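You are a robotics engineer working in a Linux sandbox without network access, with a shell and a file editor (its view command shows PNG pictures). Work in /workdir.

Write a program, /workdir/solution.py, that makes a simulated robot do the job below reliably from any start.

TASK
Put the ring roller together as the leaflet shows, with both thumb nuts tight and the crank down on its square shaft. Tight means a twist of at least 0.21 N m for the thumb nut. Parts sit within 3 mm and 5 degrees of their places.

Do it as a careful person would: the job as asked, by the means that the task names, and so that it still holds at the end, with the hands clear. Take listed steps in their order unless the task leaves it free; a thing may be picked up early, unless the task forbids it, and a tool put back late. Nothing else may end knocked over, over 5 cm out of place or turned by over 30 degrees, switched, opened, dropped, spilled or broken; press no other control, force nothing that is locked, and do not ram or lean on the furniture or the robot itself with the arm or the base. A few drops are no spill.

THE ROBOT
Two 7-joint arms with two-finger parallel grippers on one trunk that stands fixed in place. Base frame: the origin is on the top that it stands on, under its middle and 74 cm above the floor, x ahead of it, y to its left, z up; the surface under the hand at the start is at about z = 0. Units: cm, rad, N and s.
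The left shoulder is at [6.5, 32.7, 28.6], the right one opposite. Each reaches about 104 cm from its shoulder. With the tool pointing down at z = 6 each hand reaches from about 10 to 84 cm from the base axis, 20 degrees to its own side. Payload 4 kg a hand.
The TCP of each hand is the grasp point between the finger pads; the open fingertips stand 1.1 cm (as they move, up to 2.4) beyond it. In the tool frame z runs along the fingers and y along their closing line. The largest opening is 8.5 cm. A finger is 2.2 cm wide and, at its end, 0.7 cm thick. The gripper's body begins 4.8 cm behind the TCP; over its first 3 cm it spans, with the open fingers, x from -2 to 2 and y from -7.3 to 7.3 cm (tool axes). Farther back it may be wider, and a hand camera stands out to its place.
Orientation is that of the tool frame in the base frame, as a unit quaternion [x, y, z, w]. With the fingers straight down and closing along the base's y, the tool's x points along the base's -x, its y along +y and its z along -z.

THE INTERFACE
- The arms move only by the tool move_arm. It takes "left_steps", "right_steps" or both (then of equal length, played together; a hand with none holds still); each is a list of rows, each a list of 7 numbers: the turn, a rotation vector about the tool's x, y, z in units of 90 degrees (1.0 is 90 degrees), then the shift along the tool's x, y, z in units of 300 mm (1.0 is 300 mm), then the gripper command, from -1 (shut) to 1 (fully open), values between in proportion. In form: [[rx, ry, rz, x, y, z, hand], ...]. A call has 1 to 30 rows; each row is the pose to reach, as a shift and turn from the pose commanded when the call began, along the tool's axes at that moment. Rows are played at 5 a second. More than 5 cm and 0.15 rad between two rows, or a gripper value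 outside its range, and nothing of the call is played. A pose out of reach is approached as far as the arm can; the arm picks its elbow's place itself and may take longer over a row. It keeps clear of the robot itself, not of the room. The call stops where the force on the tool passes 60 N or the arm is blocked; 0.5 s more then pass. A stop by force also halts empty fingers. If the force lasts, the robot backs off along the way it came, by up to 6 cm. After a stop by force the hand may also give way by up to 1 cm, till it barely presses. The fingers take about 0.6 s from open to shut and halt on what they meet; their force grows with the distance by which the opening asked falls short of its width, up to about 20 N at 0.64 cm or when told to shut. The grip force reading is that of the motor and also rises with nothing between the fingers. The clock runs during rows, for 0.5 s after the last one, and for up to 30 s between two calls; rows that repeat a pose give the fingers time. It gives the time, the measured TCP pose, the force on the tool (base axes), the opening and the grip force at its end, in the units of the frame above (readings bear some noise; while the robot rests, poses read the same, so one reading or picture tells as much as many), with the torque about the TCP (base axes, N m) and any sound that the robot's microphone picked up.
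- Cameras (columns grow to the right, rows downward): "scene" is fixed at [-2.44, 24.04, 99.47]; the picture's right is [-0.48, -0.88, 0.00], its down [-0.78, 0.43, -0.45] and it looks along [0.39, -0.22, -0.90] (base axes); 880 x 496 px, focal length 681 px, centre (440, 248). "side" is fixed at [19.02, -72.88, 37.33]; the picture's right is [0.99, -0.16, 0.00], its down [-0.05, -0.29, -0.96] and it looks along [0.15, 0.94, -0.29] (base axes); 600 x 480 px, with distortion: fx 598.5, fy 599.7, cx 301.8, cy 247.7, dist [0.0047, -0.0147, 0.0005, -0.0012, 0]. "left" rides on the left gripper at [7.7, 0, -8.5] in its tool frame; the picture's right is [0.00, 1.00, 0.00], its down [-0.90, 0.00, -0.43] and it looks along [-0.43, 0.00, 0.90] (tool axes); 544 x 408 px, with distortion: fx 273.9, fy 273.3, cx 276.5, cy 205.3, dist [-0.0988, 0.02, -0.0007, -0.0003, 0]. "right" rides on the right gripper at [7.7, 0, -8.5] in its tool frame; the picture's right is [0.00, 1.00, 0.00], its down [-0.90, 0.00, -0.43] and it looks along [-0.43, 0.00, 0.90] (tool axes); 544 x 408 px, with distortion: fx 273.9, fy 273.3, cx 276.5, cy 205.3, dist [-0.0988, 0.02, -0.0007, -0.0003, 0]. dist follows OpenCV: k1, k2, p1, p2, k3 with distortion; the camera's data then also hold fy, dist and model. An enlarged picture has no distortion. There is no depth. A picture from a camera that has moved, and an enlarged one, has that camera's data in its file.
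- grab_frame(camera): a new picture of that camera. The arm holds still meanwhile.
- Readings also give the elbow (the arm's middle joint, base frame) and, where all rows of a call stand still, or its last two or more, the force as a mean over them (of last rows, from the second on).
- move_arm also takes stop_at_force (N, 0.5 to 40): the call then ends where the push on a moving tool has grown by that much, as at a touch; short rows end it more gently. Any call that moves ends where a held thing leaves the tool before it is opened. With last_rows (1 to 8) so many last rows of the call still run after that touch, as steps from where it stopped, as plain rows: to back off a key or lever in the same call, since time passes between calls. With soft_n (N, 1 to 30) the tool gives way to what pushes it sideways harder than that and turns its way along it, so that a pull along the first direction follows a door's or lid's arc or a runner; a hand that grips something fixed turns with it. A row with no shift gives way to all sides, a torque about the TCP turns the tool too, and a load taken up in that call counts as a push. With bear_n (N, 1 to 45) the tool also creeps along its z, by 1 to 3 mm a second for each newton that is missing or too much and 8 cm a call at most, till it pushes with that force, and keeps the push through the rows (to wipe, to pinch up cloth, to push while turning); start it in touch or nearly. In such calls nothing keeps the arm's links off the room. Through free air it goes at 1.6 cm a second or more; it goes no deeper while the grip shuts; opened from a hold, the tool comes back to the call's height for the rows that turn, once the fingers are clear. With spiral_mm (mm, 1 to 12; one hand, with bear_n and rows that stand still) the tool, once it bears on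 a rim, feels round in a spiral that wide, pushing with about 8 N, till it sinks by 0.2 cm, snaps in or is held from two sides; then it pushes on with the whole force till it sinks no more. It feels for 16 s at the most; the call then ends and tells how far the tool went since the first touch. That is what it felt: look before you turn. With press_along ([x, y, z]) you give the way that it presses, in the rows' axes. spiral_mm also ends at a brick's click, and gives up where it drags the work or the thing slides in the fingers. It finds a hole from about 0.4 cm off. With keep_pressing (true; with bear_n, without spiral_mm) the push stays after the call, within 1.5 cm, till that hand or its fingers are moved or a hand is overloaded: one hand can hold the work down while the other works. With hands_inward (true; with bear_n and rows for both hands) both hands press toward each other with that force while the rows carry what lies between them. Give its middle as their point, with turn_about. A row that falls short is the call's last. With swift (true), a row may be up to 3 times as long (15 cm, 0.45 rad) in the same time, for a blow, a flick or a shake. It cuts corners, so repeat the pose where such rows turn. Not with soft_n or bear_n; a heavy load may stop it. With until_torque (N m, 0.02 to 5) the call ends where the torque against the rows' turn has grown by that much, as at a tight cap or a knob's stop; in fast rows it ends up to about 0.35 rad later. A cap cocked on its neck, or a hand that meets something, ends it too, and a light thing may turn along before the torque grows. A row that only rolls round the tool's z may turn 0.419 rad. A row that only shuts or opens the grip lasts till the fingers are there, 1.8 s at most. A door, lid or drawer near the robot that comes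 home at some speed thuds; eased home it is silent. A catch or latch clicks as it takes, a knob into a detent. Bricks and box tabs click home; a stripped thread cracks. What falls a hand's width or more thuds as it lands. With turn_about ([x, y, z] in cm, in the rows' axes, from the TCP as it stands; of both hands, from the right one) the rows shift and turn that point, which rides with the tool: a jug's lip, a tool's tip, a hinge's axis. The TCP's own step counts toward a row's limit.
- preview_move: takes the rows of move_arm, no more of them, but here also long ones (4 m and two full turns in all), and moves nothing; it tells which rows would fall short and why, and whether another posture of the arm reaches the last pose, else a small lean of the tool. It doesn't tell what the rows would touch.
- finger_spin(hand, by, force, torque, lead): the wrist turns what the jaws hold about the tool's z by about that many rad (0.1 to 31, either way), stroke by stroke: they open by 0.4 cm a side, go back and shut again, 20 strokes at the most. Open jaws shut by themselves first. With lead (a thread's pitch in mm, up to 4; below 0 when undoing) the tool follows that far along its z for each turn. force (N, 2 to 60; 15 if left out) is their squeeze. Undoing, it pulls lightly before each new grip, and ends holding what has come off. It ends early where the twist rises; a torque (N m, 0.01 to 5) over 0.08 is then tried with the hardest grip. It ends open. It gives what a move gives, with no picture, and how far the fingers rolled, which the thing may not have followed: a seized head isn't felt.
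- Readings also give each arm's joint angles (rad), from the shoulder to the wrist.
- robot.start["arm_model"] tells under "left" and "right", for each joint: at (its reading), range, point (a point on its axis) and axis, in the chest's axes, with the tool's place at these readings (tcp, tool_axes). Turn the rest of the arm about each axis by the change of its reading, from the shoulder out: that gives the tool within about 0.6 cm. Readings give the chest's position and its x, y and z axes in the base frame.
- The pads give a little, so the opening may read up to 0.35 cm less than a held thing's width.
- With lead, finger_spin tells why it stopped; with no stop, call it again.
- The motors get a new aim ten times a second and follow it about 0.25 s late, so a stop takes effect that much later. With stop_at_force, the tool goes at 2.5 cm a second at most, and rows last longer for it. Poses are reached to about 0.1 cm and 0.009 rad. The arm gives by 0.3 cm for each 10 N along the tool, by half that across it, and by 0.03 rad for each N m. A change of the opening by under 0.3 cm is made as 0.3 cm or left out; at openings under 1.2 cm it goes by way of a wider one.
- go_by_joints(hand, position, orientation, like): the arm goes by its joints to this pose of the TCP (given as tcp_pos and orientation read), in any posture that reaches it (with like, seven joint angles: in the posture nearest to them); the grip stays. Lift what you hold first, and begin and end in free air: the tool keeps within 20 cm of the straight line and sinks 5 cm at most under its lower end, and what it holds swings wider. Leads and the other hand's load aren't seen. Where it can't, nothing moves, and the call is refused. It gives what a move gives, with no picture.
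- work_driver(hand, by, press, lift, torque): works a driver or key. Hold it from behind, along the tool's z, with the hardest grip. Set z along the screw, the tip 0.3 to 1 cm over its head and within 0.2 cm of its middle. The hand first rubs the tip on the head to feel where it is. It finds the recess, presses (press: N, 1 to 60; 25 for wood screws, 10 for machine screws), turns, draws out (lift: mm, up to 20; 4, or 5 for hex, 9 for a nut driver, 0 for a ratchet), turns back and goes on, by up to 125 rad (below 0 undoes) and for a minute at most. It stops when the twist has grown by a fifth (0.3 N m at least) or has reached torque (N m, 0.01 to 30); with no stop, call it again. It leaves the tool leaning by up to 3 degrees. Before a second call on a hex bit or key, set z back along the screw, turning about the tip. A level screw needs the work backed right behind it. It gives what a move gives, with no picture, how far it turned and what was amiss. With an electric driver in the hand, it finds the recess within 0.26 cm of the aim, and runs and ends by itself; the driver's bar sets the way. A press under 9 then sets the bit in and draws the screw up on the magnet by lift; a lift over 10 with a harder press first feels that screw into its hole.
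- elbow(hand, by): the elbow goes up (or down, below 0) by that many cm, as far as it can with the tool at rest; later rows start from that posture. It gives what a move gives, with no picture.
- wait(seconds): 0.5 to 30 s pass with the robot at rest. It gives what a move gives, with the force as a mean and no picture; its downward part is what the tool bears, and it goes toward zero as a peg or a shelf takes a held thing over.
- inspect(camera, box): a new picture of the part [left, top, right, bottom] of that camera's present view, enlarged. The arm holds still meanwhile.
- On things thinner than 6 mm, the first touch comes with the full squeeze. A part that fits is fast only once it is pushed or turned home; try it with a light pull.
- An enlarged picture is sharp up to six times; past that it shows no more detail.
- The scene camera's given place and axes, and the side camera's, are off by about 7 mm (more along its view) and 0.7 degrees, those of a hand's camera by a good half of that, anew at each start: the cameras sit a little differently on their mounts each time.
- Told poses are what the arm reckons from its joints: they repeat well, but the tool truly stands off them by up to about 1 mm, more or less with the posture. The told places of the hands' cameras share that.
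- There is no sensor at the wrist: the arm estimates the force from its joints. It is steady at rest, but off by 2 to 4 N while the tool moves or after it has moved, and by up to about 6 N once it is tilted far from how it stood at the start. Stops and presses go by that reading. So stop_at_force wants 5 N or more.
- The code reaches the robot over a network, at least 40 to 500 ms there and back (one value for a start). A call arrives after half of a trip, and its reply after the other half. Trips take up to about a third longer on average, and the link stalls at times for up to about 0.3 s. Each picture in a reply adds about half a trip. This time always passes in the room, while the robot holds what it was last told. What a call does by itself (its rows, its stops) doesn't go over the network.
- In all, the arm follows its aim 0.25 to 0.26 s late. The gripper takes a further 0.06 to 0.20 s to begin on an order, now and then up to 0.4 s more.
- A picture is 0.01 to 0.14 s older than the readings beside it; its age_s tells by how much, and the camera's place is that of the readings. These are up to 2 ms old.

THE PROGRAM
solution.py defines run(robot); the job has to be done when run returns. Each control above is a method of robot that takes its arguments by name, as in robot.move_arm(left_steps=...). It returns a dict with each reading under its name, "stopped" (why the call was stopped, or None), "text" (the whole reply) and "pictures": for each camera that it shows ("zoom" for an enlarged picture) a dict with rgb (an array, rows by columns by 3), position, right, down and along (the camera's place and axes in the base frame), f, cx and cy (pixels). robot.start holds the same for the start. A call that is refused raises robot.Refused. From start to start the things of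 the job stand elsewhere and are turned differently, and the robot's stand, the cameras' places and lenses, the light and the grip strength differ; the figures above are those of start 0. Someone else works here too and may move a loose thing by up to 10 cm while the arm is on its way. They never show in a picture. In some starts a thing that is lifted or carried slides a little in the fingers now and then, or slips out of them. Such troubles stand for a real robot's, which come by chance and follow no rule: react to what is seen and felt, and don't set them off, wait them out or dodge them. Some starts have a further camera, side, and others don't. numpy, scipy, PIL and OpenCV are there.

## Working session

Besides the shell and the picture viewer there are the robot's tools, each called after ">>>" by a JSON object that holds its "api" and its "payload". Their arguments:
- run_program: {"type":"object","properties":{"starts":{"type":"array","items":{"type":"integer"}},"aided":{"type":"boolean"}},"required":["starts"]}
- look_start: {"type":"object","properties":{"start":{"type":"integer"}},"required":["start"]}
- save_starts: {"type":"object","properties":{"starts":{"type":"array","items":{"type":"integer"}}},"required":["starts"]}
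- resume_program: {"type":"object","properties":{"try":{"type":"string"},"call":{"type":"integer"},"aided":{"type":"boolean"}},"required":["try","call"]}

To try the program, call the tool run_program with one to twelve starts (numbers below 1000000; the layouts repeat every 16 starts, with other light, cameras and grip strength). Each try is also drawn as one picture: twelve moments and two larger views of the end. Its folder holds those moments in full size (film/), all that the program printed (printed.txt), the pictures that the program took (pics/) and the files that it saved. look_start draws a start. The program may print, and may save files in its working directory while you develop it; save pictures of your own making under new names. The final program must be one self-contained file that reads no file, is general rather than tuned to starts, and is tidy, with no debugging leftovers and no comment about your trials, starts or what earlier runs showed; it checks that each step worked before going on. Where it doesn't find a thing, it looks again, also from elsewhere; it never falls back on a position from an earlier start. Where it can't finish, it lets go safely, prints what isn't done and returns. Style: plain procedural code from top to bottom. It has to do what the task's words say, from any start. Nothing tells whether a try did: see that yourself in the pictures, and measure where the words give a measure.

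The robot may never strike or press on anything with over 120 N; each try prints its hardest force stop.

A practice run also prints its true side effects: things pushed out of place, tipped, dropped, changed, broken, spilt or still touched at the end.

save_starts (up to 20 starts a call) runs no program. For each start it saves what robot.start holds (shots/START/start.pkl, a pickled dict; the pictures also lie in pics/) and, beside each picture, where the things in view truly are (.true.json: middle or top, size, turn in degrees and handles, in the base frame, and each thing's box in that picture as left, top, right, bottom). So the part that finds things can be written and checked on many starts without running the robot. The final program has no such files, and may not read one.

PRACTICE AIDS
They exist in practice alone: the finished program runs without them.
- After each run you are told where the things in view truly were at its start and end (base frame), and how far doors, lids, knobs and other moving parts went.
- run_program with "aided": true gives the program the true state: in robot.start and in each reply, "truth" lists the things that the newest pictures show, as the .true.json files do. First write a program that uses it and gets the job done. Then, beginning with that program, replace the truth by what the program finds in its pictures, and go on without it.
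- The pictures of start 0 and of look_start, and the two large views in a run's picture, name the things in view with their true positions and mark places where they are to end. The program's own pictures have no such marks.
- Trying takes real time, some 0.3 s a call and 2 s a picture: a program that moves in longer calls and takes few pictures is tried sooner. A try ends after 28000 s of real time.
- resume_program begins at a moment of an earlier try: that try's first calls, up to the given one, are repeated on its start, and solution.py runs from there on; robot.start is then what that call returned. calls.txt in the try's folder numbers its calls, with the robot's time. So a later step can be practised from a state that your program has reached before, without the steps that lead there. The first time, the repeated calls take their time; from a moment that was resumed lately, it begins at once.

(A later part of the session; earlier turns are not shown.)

>>> {"api": "run_program", "payload": {"starts": [496,499,500,501,502,503,505,506,507,508,510,511]}}

```text
start 496: the program ran to its end; ended at 603 s after 303 calls; force stops 0; side effects: none; picture: runs/034_start496/film.png
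truly, at the start (base frame, cm): bronze bush middle [38.4, 34.3, 1.8], turned 13.0 degrees; grooved roller middle [18.1, 6.7, 1.5], turned 41.0 degrees; bronze bush middle [38.5, 23.0, 1.8], turned 132.0 degrees; grooved roller middle [26.6, 23.5, 1.5], turned 37.0 degrees; knurled drive roller middle [17.9, -2.4, 2.5], turned 85.0 degrees; bridge plate middle [14.1, -14.9, 0.5], turned 9.0 degrees; crank middle [41.8, -17.6, 5.1], turned -112.0 degrees; thumb nut middle [35.0, 43.5, 0.8], turned -82.0 degrees; thumb nut middle [18.0, 15.1, 0.8], turned 177.0 degrees; rolled steel ring middle [63.9, 52.9, 2.4], turned -79.0 degrees; rolled steel ring middle [64.0, 53.0, 0.8], turned -90.0 degrees; crank rest middle [40.2, -14.0, 1.8], turned -58.0 degrees; leaflet middle [60.5, 13.5, 13.3], turned -82.0 degrees; roller rest middle [27.5, -29.0, 1.1], turned -90.0 degrees
truly, at the end (base frame, cm): bronze bush middle [28.2, 10.5, 3.8], turned -31.0 degrees; grooved roller middle [28.3, 10.5, 3.8], turned 39.0 degrees; bronze bush middle [28.2, 1.5, 3.8], turned 124.0 degrees; grooved roller middle [28.3, 1.6, 3.8], turned 1.0 degrees; knurled drive roller middle [34.6, 6.0, 5.0], turned -180.0 degrees; bridge plate middle [31.6, 6.0, 6.0], turned -90.0 degrees; crank middle [34.6, 1.0, 10.3], turned -90.0 degrees; thumb nut middle [28.2, 10.5, 7.2], turned -77.0 degrees; thumb nut middle [28.2, 1.5, 7.2], turned -132.0 degrees
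The ring roller is put together.

start 499: the program ran to its end; ended at 570 s after 268 calls; force stops 0; side effects: none; picture: runs/034_start499/film.png
truly, at the start (base frame, cm): bronze bush middle [13.2, 27.4, 1.8], turned 52.0 degrees; grooved roller middle [40.0, 15.0, 1.5], turned 144.0 degrees; bronze bush middle [48.6, 14.9, 1.8], turned -75.0 degrees; grooved roller middle [14.5, 10.0, 1.5], turned -156.0 degrees; knurled drive roller middle [41.7, -42.3, 4.5], turned -127.0 degrees; bridge plate middle [21.3, -26.5, 0.5], turned 2.0 degrees; crank middle [15.7, -18.8, 2.9], turned 53.0 degrees; thumb nut middle [43.5, 30.9, 0.8], turned -85.0 degrees; thumb nut middle [22.1, 28.1, 0.8], turned -7.0 degrees; leaflet middle [60.4, -16.2, 13.3], turned -97.0 degrees; crank rest middle [40.5, -27.5, 1.8], turned -90.0 degrees; roller rest middle [27.5, -39.0, 1.1], turned -90.0 degrees; rolled steel ring middle [63.9, 42.9, 2.4], turned -79.0 degrees; rolled steel ring middle [64.0, 43.0, 0.8], turned -90.0 degrees
truly, at the end (base frame, cm): bronze bush middle [28.3, -8.5, 3.8], turned 61.0 degrees; grooved roller middle [28.3, -8.5, 3.8], turned -171.0 degrees; bronze bush middle [28.2, 0.5, 3.8], turned -134.0 degrees; grooved roller middle [28.3, 0.6, 3.8], turned 145.0 degrees; knurled drive roller middle [34.6, -4.0, 5.0], turned -90.0 degrees; bridge plate middle [31.6, -4.0, 6.0], turned -90.0 degrees; crank middle [34.7, -9.1, 10.4], turned -90.0 degrees; thumb nut middle [28.2, 0.5, 7.2], turned -18.0 degrees; thumb nut middle [28.2, -8.5, 7.2], turned -18.0 degrees; roller rest middle [27.5, -39.0, 1.1], turned -90.0 degrees
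The ring roller is put together.

start 500: the program ran to its end; ended at 521 s after 266 calls; force stops 0; side effects: none; picture: runs/034_start500/film.png
truly, at the start (base frame, cm): bronze bush middle [16.7, 1.9, 1.8], turned 41.0 degrees; grooved roller middle [21.5, 10.5, 1.5], turned 95.0 degrees; bronze bush middle [19.2, 31.9, 1.8], turned 41.0 degrees; grooved roller middle [41.6, 8.1, 1.5], turned 109.0 degrees; knurled drive roller middle [29.7, -17.7, 4.5], turned -168.0 degrees; bridge plate middle [9.5, -17.3, 0.5], turned 153.0 degrees; crank middle [45.0, -7.1, 2.9], turned 101.0 degrees; thumb nut middle [39.7, 16.3, 0.8], turned -147.0 degrees; thumb nut middle [40.0, 36.3, 0.8], turned 154.0 degrees; rolled steel ring middle [63.9, 42.9, 2.4], turned -79.0 degrees; rolled steel ring middle [64.0, 43.0, 0.8], turned -90.0 degrees; leaflet middle [61.9, 4.1, 13.3], turned -92.0 degrees; crank rest middle [40.5, -27.5, 1.8], turned -90.0 degrees; roller rest middle [27.5, -39.0, 1.1], turned -90.0 degrees
truly, at the end (base frame, cm): bronze bush middle [28.2, -8.4, 3.8], turned 40.0 degrees; grooved roller middle [28.3, 0.5, 3.8], turned 90.0 degrees; bronze bush middle [28.2, 0.5, 3.8], turned 72.0 degrees; grooved roller middle [28.2, -8.4, 3.8], turned 74.0 degrees; knurled drive roller middle [34.6, -4.0, 5.0], turned 0.0 degrees; bridge plate middle [31.5, -4.0, 6.0], turned -90.0 degrees; crank middle [34.6, -9.0, 10.3], turned -90.0 degrees; thumb nut middle [28.2, -8.5, 7.2], turned -102.0 degrees; thumb nut middle [28.2, 0.5, 7.2], turned -160.0 degrees; roller rest middle [27.5, -39.0, 1.1], turned -90.0 degrees
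The ring roller is put together.

start 501: the program ran to its end; ended at 1049 s after 401 calls; force stops 0; side effects: none; picture: runs/034_start501/film.png
truly, at the start (base frame, cm): bronze bush middle [20.7, 9.5, 1.8], turned -74.0 degrees; grooved roller middle [11.4, 44.9, 1.5], turned -75.0 degrees; bronze bush middle [14.7, 20.4, 1.8], turned -138.0 degrees; grooved roller middle [30.1, 33.7, 1.5], turned 14.0 degrees; knurled drive roller middle [40.9, -20.1, 4.5], turned 169.0 degrees; bridge plate middle [17.8, -5.1, 0.5], turned 8.0 degrees; crank middle [35.9, 22.9, 3.8], turned 147.0 degrees; thumb nut middle [27.9, 51.3, 0.8], turned -173.0 degrees; thumb nut middle [26.7, 42.1, 0.8], turned -28.0 degrees; leaflet middle [60.7, 6.0, 13.3], turned -84.0 degrees; crank rest middle [40.5, -7.5, 1.8], turned -90.0 degrees; roller rest middle [27.5, -19.0, 1.1], turned -90.0 degrees; rolled steel ring middle [63.9, 62.9, 2.4], turned -79.0 degrees; rolled steel ring middle [64.0, 63.0, 0.8], turned -90.0 degrees
truly, at the end (base frame, cm): bronze bush middle [28.2, 11.6, 3.8], turned -83.0 degrees; grooved roller middle [28.2, 11.6, 3.8], turned -45.0 degrees; bronze bush middle [28.2, 20.5, 3.8], turned -152.0 degrees; grooved roller middle [28.3, 20.5, 3.8], turned -15.0 degrees; knurled drive roller middle [34.6, 16.0, 5.0], turned -179.0 degrees; bridge plate middle [31.6, 16.0, 6.0], turned -90.0 degrees; crank middle [34.7, 10.9, 10.3], turned -89.0 degrees; thumb nut middle [28.2, 11.5, 7.2], turned 175.0 degrees; thumb nut middle [28.2, 20.5, 7.2], turned 84.0 degrees
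The ring roller is put together.

start 502: the program ran to its end; ended at 608 s after 291 calls; force stops 0; side effects: none; picture: runs/034_start502/film.png
truly, at the start (base frame, cm): bronze bush middle [43.6, 0.6, 1.8], turned 133.0 degrees; grooved roller middle [5.5, 21.5, 1.5], turned -38.0 degrees; bronze bush middle [17.8, 15.0, 1.8], turned 77.0 degrees; grooved roller middle [26.2, 27.9, 1.5], turned -32.0 degrees; knurled drive roller middle [18.0, -29.3, 4.5], turned -58.0 degrees; bridge plate middle [14.6, -13.6, 0.5], turned 128.0 degrees; crank middle [41.4, -11.3, 1.3], turned 153.0 degrees; thumb nut middle [32.7, 35.7, 0.8], turned -78.0 degrees; thumb nut middle [23.8, 36.4, 0.8], turned -135.0 degrees; crank rest middle [37.1, -21.1, 1.8], turned -100.0 degrees; leaflet middle [60.9, 2.4, 13.3], turned -88.0 degrees; roller rest middle [27.5, -29.0, 1.1], turned -90.0 degrees
truly, at the end (base frame, cm): bronze bush middle [28.2, 1.5, 3.7], turned 133.0 degrees; grooved roller middle [28.2, 10.5, 3.8], turned -84.0 degrees; bronze bush middle [28.2, 10.5, 3.7], turned 63.0 degrees; grooved roller middle [28.2, 1.5, 3.8], turned -94.0 degrees; knurled drive roller middle [34.6, 6.0, 5.0], turned -90.0 degrees; bridge plate middle [31.5, 6.1, 6.0], turned -90.0 degrees; crank middle [34.6, 1.0, 10.3], turned -90.0 degrees; thumb nut middle [28.2, 10.5, 7.2], turned -98.0 degrees; thumb nut middle [28.2, 1.5, 7.2], turned -121.0 degrees
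The ring roller is put together.

start 503: the program ran to its end; ended at 957 s after 352 calls; force stops 0; side effects: none; picture: runs/034_start503/film.png
truly, at the start (base frame, cm): bronze bush middle [14.3, -19.3, 1.8], turned 149.0 degrees; grooved roller middle [18.9, -0.5, 1.5], turned -84.0 degrees; bronze bush middle [29.9, 36.0, 1.8], turned -167.0 degrees; grooved roller middle [40.6, 28.7, 1.5], turned 138.0 degrees; knurled drive roller middle [27.5, -41.7, 2.5], turned -82.0 degrees; bridge plate middle [27.6, -23.0, 0.5], turned 137.0 degrees; crank middle [25.9, -30.6, 2.9], turned -165.0 degrees; thumb nut middle [17.1, 8.4, 0.8], turned 20.0 degrees; thumb nut middle [23.2, 11.1, 0.8], turned -58.0 degrees; leaflet middle [58.5, -1.7, 13.3], turned -78.0 degrees; crank rest middle [40.5, -27.5, 1.8], turned -90.0 degrees; grease tin middle [67.0, -46.0, 4.3], turned -102.0 degrees; roller rest middle [17.0, -41.5, 1.1], turned -82.0 degrees
truly, at the end (base frame, cm): bronze bush middle [28.2, -8.4, 3.8], turned 174.0 degrees; grooved roller middle [28.2, 0.5, 3.8], turned -71.0 degrees; bronze bush middle [28.2, 0.5, 3.8], turned 139.0 degrees; grooved roller middle [28.2, -8.4, 3.8], turned 46.0 degrees; knurled drive roller middle [34.6, -4.0, 5.0], turned 90.0 degrees; bridge plate middle [31.5, -4.0, 6.0], turned -90.0 degrees; crank middle [29.9, -32.9, 1.3], turned -130.0 degrees; thumb nut middle [28.2, -8.5, 7.2], turned 98.0 degrees; thumb nut middle [28.2, 0.5, 7.2], turned 23.0 degrees; roller rest middle [17.0, -41.5, 1.1], turned -82.0 degrees
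Not done: fit a crank, turn the crank as shown

start 505: the program ran to its end; ended at 765 s after 284 calls; force stops 0; side effects: none; picture: runs/034_start505/film.png
truly, at the start (base frame, cm): bronze bush middle [40.6, 32.6, 1.8], turned 67.0 degrees; grooved roller middle [23.0, 39.9, 1.5], turned 133.0 degrees; bronze bush middle [39.4, 41.9, 1.8], turned 145.0 degrees; grooved roller middle [28.0, 61.2, 1.5], turned -143.0 degrees; knurled drive roller middle [13.0, -12.5, 4.5], turned -41.0 degrees; bridge plate middle [12.8, 16.1, 0.5], turned -145.0 degrees; crank middle [41.1, 28.2, 2.9], turned 162.0 degrees; thumb nut middle [19.8, 28.5, 0.8], turned 65.0 degrees; thumb nut middle [31.1, 42.7, 0.8], turned -66.0 degrees; crank rest middle [40.5, -7.5, 1.8], turned -90.0 degrees; leaflet middle [61.7, 25.2, 13.3], turned -86.0 degrees; roller rest middle [27.5, -19.0, 1.1], turned -90.0 degrees; rolled steel ring middle [63.9, 62.9, 2.4], turned -79.0 degrees
truly, at the end (base frame, cm): bronze bush middle [28.2, 11.5, 3.8], turned -39.0 degrees; grooved roller middle [28.2, 20.5, 3.8], turned 148.0 degrees; bronze bush middle [28.2, 20.5, 3.8], turned 148.0 degrees; grooved roller middle [28.2, 11.5, 3.8], turned 127.0 degrees; knurled drive roller middle [34.6, 16.0, 5.0], turned 0.0 degrees; bridge plate middle [31.5, 16.0, 6.0], turned -90.0 degrees; crank middle [34.6, 10.9, 10.3], turned -90.0 degrees; thumb nut middle [28.2, 11.5, 7.2], turned 159.0 degrees; thumb nut middle [28.2, 20.5, 7.2], turned -61.0 degrees
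The ring roller is put together.

start 506: the program ran to its end; ended at 563 s after 274 calls; force stops 0; side effects: none; picture: runs/034_start506/film.png
truly, at the start (base frame, cm): bronze bush middle [28.7, 28.3, 1.8], turned -164.0 degrees; grooved roller middle [14.9, 5.7, 1.5], turned 143.0 degrees; bronze bush middle [30.3, 33.2, 1.8], turned -172.0 degrees; grooved roller middle [29.6, 20.8, 1.5], turned -92.0 degrees; knurled drive roller middle [25.6, -22.0, 4.5], turned -155.0 degrees; bridge plate middle [11.2, -17.0, 0.5], turned -98.0 degrees; crank middle [37.8, -33.7, 2.9], turned -174.0 degrees; thumb nut middle [39.3, 5.6, 0.8], turned -162.0 degrees; thumb nut middle [4.7, 8.5, 0.8], turned 134.0 degrees; leaflet middle [53.4, 3.2, 13.3], turned -90.0 degrees; crank rest middle [35.5, -22.5, 1.8], turned -90.0 degrees; roller rest middle [22.5, -34.0, 1.1], turned -90.0 degrees; grease tin middle [62.0, -41.0, 4.3], turned -102.0 degrees
truly, at the end (base frame, cm): bronze bush middle [23.2, 5.4, 3.8], turned -150.0 degrees; grooved roller middle [23.2, -3.4, 3.8], turned 142.0 degrees; bronze bush middle [23.2, -3.5, 3.7], turned -117.0 degrees; grooved roller middle [23.2, 5.4, 3.8], turned -80.0 degrees; knurled drive roller middle [29.6, 1.0, 5.0], turned 180.0 degrees; bridge plate middle [26.5, 1.0, 6.0], turned -90.0 degrees; crank middle [29.6, -4.1, 10.3], turned -90.0 degrees; thumb nut middle [23.2, -3.5, 7.2], turned -115.0 degrees; thumb nut middle [23.2, 5.5, 7.2], turned 166.0 degrees; roller rest middle [22.5, -34.0, 1.1], turned -90.0 degrees
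The ring roller is put together.

start 507: the program ran to its end; ended at 878 s after 384 calls; force stops 0; side effects: none; picture: runs/034_start507/film.png
truly, at the start (base frame, cm): bronze bush middle [11.6, 26.4, 1.8], turned 102.0 degrees; grooved roller middle [9.4, 48.1, 1.5], turned 73.0 degrees; bronze bush middle [44.9, 20.2, 1.8], turned -54.0 degrees; grooved roller middle [32.2, 50.9, 1.5], turned 17.0 degrees; knurled drive roller middle [31.1, 7.0, 4.5], turned 17.0 degrees; bridge plate middle [16.0, 5.3, 0.5], turned 67.0 degrees; crank middle [44.5, 3.2, 3.6], turned 59.0 degrees; thumb nut middle [23.7, 63.4, 0.8], turned -105.0 degrees; thumb nut middle [46.1, 25.8, 0.8], turned -101.0 degrees; crank rest middle [42.5, 0.6, 1.8], turned -85.0 degrees; roller rest middle [27.5, -9.0, 1.1], turned -90.0 degrees; leaflet middle [64.4, 28.5, 13.3], turned -87.0 degrees
truly, at the end (base frame, cm): bronze bush middle [28.2, 30.5, 3.8], turned 89.0 degrees; grooved roller middle [28.3, 21.5, 3.8], turned 42.0 degrees; bronze bush middle [28.2, 21.5, 3.8], turned -19.0 degrees; grooved roller middle [28.2, 30.5, 3.8], turned -14.0 degrees; knurled drive roller middle [34.6, 26.0, 5.0], turned 0.0 degrees; bridge plate middle [31.5, 26.0, 6.0], turned -90.0 degrees; crank middle [34.6, 20.9, 10.4], turned -90.0 degrees; thumb nut middle [28.2, 30.5, 7.2], turned 138.0 degrees; thumb nut middle [28.2, 21.5, 7.2], turned -9.0 degrees
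The ring roller is put together.

start 508: the program ran to its end; ended at 770 s after 336 calls; force stops 0; side effects: none; picture: runs/034_start508/film.png
truly, at the start (base frame, cm): bronze bush middle [39.4, 16.4, 1.8], turned 14.0 degrees; grooved roller middle [25.6, 21.1, 1.5], turned -100.0 degrees; bronze bush middle [22.1, 29.0, 1.8], turned 159.0 degrees; grooved roller middle [11.0, 4.6, 1.5], turned 118.0 degrees; knurled drive roller middle [35.7, -36.8, 4.5], turned -32.0 degrees; bridge plate middle [20.0, -18.3, 0.5], turned -132.0 degrees; crank middle [16.6, -20.2, 2.9], turned -61.0 degrees; thumb nut middle [9.6, 12.5, 0.8], turned -109.0 degrees; thumb nut middle [3.9, 22.9, 0.8], turned 92.0 degrees; leaflet middle [55.4, 5.5, 13.3], turned -95.0 degrees; crank rest middle [35.5, -22.5, 1.8], turned -90.0 degrees; rolled steel ring middle [58.9, 47.9, 2.4], turned -79.0 degrees; rolled steel ring middle [59.0, 48.0, 0.8], turned -90.0 degrees; grease tin middle [62.0, -41.0, 4.3], turned -102.0 degrees; roller rest middle [22.5, -34.0, 1.1], turned -90.0 degrees
truly, at the end (base frame, cm): bronze bush middle [23.2, -3.5, 3.8], turned 59.0 degrees; grooved roller middle [23.3, -3.5, 3.8], turned -69.0 degrees; bronze bush middle [23.2, 5.5, 3.7], turned 165.0 degrees; grooved roller middle [23.2, 5.5, 3.8], turned 73.0 degrees; knurled drive roller middle [29.6, 0.9, 5.0], turned 0.0 degrees; bridge plate middle [26.5, 1.0, 6.0], turned -91.0 degrees; crank middle [29.6, -4.2, 10.3], turned -90.0 degrees; thumb nut middle [23.2, -3.5, 7.2], turned 87.0 degrees; thumb nut middle [23.2, 5.5, 7.2], turned 163.0 degrees; roller rest middle [22.5, -34.0, 1.1], turned -90.0 degrees
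The ring roller is put together.

start 510: the program ran to its end; ended at 654 s after 290 calls; force stops 0; side effects: none; picture: runs/034_start510/film.png
truly, at the start (base frame, cm): bronze bush middle [37.8, -52.6, 1.8], turned 75.0 degrees; grooved roller middle [22.9, -45.1, 1.5], turned 81.0 degrees; bronze bush middle [19.2, -9.0, 1.8], turned -14.0 degrees; grooved roller middle [25.4, -59.1, 1.5], turned -52.0 degrees; knurled drive roller middle [6.9, -21.6, 4.5], turned 15.0 degrees; bridge plate middle [36.1, -16.3, 0.5], turned 162.0 degrees; crank middle [49.5, -26.1, 2.9], turned -35.0 degrees; thumb nut middle [12.8, -55.7, 0.8], turned -72.0 degrees; thumb nut middle [34.1, -37.2, 0.8], turned -66.0 degrees
truly, at the end (base frame, cm): bronze bush middle [21.8, -30.5, 3.8], turned 15.0 degrees; grooved roller middle [21.8, -21.4, 3.8], turned 50.0 degrees; bronze bush middle [21.8, -21.5, 3.7], turned -37.0 degrees; grooved roller middle [21.8, -30.5, 3.8], turned -123.0 degrees; knurled drive roller middle [15.4, -26.0, 5.0], turned 0.0 degrees; bridge plate middle [18.5, -26.1, 6.0], turned 90.0 degrees; crank middle [15.4, -21.1, 10.5], turned 90.0 degrees; thumb nut middle [21.8, -30.5, 7.2], turned 48.0 degrees; thumb nut middle [21.8, -21.5, 7.2], turned -31.0 degrees
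The ring roller is put together.

start 511: the program ran to its end; ended at 718 s after 292 calls; force stops 0; side effects: none; picture: runs/034_start511/film.png
truly, at the start (base frame, cm): bronze bush middle [36.1, 30.6, 1.8], turned 102.0 degrees; grooved roller middle [55.1, 43.8, 1.5], turned 4.0 degrees; bronze bush middle [22.2, 28.8, 1.8], turned 29.0 degrees; grooved roller middle [43.0, 38.3, 1.5], turned 148.0 degrees; knurled drive roller middle [30.7, -30.5, 2.5], turned 14.0 degrees; bridge plate middle [17.1, -4.0, 0.5], turned 113.0 degrees; crank middle [22.4, -1.0, 3.5], turned -12.0 degrees; thumb nut middle [26.0, 50.4, 0.8], turned 82.0 degrees; thumb nut middle [46.2, 12.3, 0.8], turned 60.0 degrees; crank rest middle [40.5, -7.5, 1.8], turned -90.0 degrees; leaflet middle [61.3, 16.2, 13.3], turned -86.0 degrees; roller rest middle [27.5, -21.2, 1.1], turned -76.0 degrees; rolled steel ring middle [63.9, 62.9, 2.4], turned -79.0 degrees; rolled steel ring middle [64.0, 63.0, 0.8], turned -90.0 degrees
truly, at the end (base frame, cm): bronze bush middle [28.2, 20.5, 3.8], turned 74.0 degrees; grooved roller middle [28.2, 11.5, 3.8], turned -103.0 degrees; bronze bush middle [28.2, 11.5, 3.8], turned -3.0 degrees; grooved roller middle [28.2, 20.4, 3.8], turned 105.0 degrees; knurled drive roller middle [34.6, 16.0, 5.0], turned 180.0 degrees; bridge plate middle [31.6, 16.0, 6.0], turned -90.0 degrees; crank middle [34.5, 10.9, 10.3], turned -90.0 degrees; thumb nut middle [28.2, 11.5, 7.2], turned 107.0 degrees; thumb nut middle [28.2, 20.5, 7.2], turned -133.0 degrees
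The ring roller is put together.
```

View /workdir/runs/034_start503/film.png

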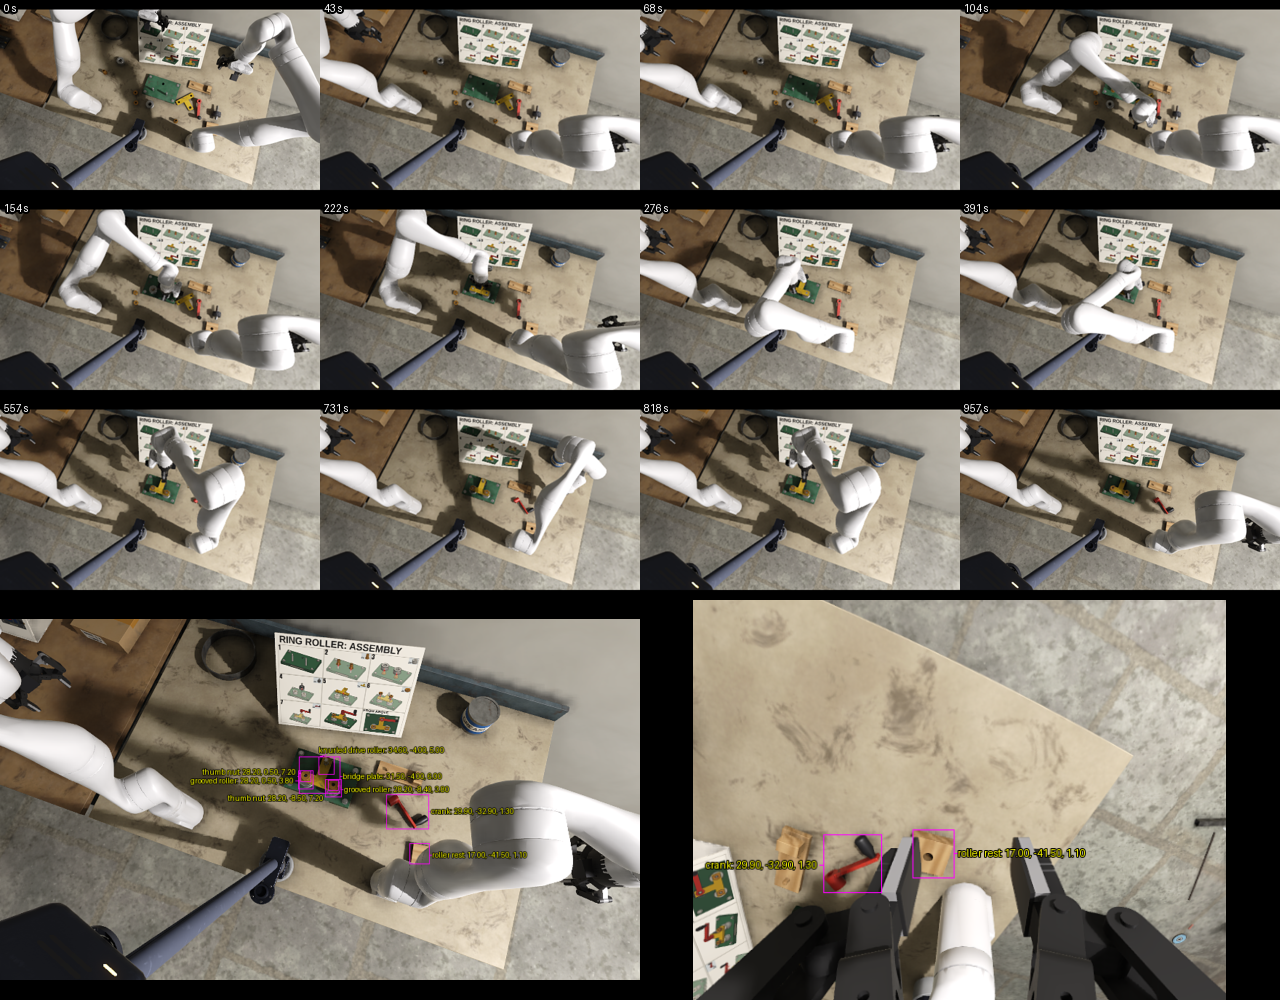

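```bash
cd /workdir/runs/034_start503 && wc -l calls.txt && head -3 calls.txt | cut -c1-250 && ls pics | wc -l && ls pics | grep png | tr '\n' ' ' | cut -c1-3500; echo; tail -75 calls.txt | cut -c1-110
```

```text
352 calls.txt
1 0.8 s move_arm
2 6.0 s move_arm
3 8.7 s move_arm
256
000_left.png 000_right.png 000_scene.png 000_side.png 010_zoom.png 013_zoom.png 017_zoom.png 023_zoom.png 027_zoom.png 033_zoom.png 034_zoom.png 035_zoom.png 036_zoom.png 037_zoom.png 038_zoom.png 041_zoom.png 042_zoom.png 046_zoom.png 051_zoom.png 052_zoom.png 057_zoom.png 061_zoom.png 062_zoom.png 065_zoom.png 070_zoom.png 071_zoom.png 076_zoom.png 079_zoom.png 080_zoom.png 082_zoom.png 087_zoom.png 088_zoom.png 093_zoom.png 096_zoom.png 097_zoom.png 099_zoom.png 104_zoom.png 105_zoom.png 110_zoom.png 113_zoom.png 114_zoom.png 119_zoom.png 124_zoom.png 125_zoom.png 130_zoom.png 133_zoom.png 134_zoom.png 140_zoom.png 145_zoom.png 146_zoom.png 150_zoom.png 154_zoom.png 155_zoom.png 159_zoom.png 163_zoom.png 164_zoom.png 169_zoom.png 218_zoom.png 219_zoom.png 221_zoom.png 225_zoom.png 226_zoom.png 230_zoom.png 278_zoom.png 279_zoom.png 281_zoom.png 285_zoom.png 293_zoom.png 294_zoom.png 296_zoom.png 297_zoom.png 299_zoom.png 302_zoom.png 303_zoom.png 306_zoom.png 308_zoom.png 309_zoom.png 312_zoom.png 314_zoom.png 315_zoom.png 317_zoom.png 320_zoom.png 321_zoom.png 323_zoom.png 325_zoom.png 326_zoom.png 329_zoom.png 331_zoom.png 332_zoom.png 335_zoom.png 337_zoom.png 338_zoom.png 340_zoom.png 342_zoom.png 343_zoom.png 346_zoom.png 348_zoom.png 349_zoom.png 351_zoom.png 354_zoom.png 355_zoom.png 357_zoom.png 359_zoom.png 360_zoom.png 363_zoom.png 365_zoom.png 366_zoom.png 368_zoom.png 370_zoom.png 371_zoom.png 374_zoom.png 376_zoom.png 377_zoom.png 379_zoom.png 381_zoom.png 382_zoom.png 385_zoom.png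 387_zoom.png 388_zoom.png 390_zoom.png 392_zoom.png 393_zoom.png 396_zoom.png 398_zoom.png 399_zoom.png 401_zoom.png 403_zoom.png 404_zoom.png 

278 607.1 s inspect
279 614.2 s move_arm
280 614.3 s inspect
281 621.3 s inspect
282 632.1 s move_arm
283 632.1 s inspect
284 639.0 s move_arm
285 639.1 s inspect
286 644.4 s inspect
287 655.5 s move_arm
288 655.6 s inspect
289 662.4 s move_arm
290 662.5 s inspect
291 667.2 s inspect
292 678.0 s move_arm
293 678.1 s inspect
294 685.1 s move_arm
295 685.2 s inspect
296 690.3 s inspect
297 702.1 s move_arm
298 702.2 s inspect
299 709.4 s move_arm
300 709.5 s inspect
301 714.7 s inspect
302 724.2 s move_arm
303 724.3 s inspect
304 731.1 s move_arm
305 731.2 s inspect
306 737.6 s inspect
307 746.8 s move_arm
308 746.9 s inspect
309 753.9 s move_arm
310 753.9 s inspect
311 760.5 s inspect
312 772.8 s move_arm
313 772.9 s inspect
314 779.8 s move_arm
315 779.9 s inspect
316 784.3 s inspect
317 794.9 s move_arm
318 795.0 s inspect
319 801.7 s move_arm
320 801.8 s inspect
321 807.9 s inspect
322 818.3 s move_arm
323 818.4 s inspect
324 825.3 s move_arm
325 825.4 s inspect
326 831.4 s inspect
327 841.0 s move_arm
328 841.1 s inspect
329 847.9 s move_arm
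330 848.0 s inspect
331 853.4 s inspect
332 864.1 s move_arm
333 864.2 s inspect
334 871.1 s move_arm
335 871.2 s inspect
336 877.8 s inspect
337 889.9 s move_arm
338 890.0 s inspect
339 897.1 s move_arm
340 897.2 s inspect
341 903.5 s inspect
342 912.5 s move_arm
343 912.5 s inspect
344 919.5 s move_arm
345 919.5 s inspect
346 925.9 s inspect
347 936.4 s move_arm
348 936.5 s inspect
349 943.2 s move_arm
350 943.3 s inspect
351 948.5 s inspect
352 957.1 s move_arm
```

```bash
cd /workdir/runs/034_start503 && sed -n 240,278p calls.txt | tr '\n' ';'; echo; cat ../../mont.py; cd /workdir && python - <<'E'
import cv2, numpy as np
d='runs/034_start503/pics/'
ids=[278,279,281,285,293,294,296,297,299,302,303,306,308,309,312,314]
ims=[]
for i in ids:
    im=cv2.imread(d+'%03d_zoom.png'%i); im=cv2.resize(im,(360,270)); cv2.putText(im,str(i),(5,20),0,.7,(0,0,255),2); ims.append(im)
cv2.imwrite('v/m503.png',np.vstack([np.hstack(ims[r*4:r*4+4]) for r in range(4)]))
E
```

```text
240 470.8 s inspect;241 475.7 s move_arm;242 480.7 s move_arm;243 482.1 s move_arm;244 482.2 s inspect;245 486.8 s move_arm;246 487.9 s move_arm;247 489.7 s move_arm;248 490.5 s move_arm;249 491.9 s move_arm;250 493.2 s move_arm;251 493.3 s inspect;252 493.5 s inspect;253 496.1 s move_arm;254 496.2 s inspect;255 496.4 s inspect;256 503.4 s move_arm;257 503.5 s inspect;258 511.0 s move_arm;259 514.4 s move_arm;260 514.5 s inspect;261 520.3 s inspect;262 531.7 s move_arm;263 531.8 s inspect;264 538.7 s move_arm;265 538.8 s inspect;266 545.2 s inspect;267 557.2 s move_arm;268 557.3 s inspect;269 564.6 s move_arm;270 564.7 s inspect;271 571.7 s inspect;272 580.5 s move_arm;273 580.6 s inspect;274 587.7 s move_arm;275 587.8 s inspect;276 594.5 s inspect;277 607.0 s move_arm;278 607.1 s inspect;
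import sys,cv2,numpy as np
def mont(files,out,cols=2,w=None,labels=None):
    ims=[cv2.imread(f) if isinstance(f,str) else f for f in files]
    if w: ims=[cv2.resize(i,(w,int(i.shape[0]*w/i.shape[1])),interpolation=cv2.INTER_AREA if w<i.shape[1] else cv2.INTER_CUBIC) for i in ims]
    H=max(i.shape[0] for i in ims);W=max(i.shape[1] for i in ims)
    rows=(len(ims)+cols-1)//cols
    M=np.zeros((rows*H,cols*W,3),np.uint8)
    for k,i in enumerate(ims):
        i=i.copy()
        lab=labels[k] if labels else (files[k] if isinstance(files[k],str) else str(k))
        cv2.putText(i,lab[-40:],(3,14),0,0.45,(0,255,255),1)
        M[k//cols*H:k//cols*H+i.shape[0],k%cols*W:k%cols*W+i.shape[1]]=i
    cv2.imwrite(out,M)
if __name__=='__main__':
    mont(sys.argv[4:],sys.argv[1],int(sys.argv[2]),int(sys.argv[3]) or None)
```

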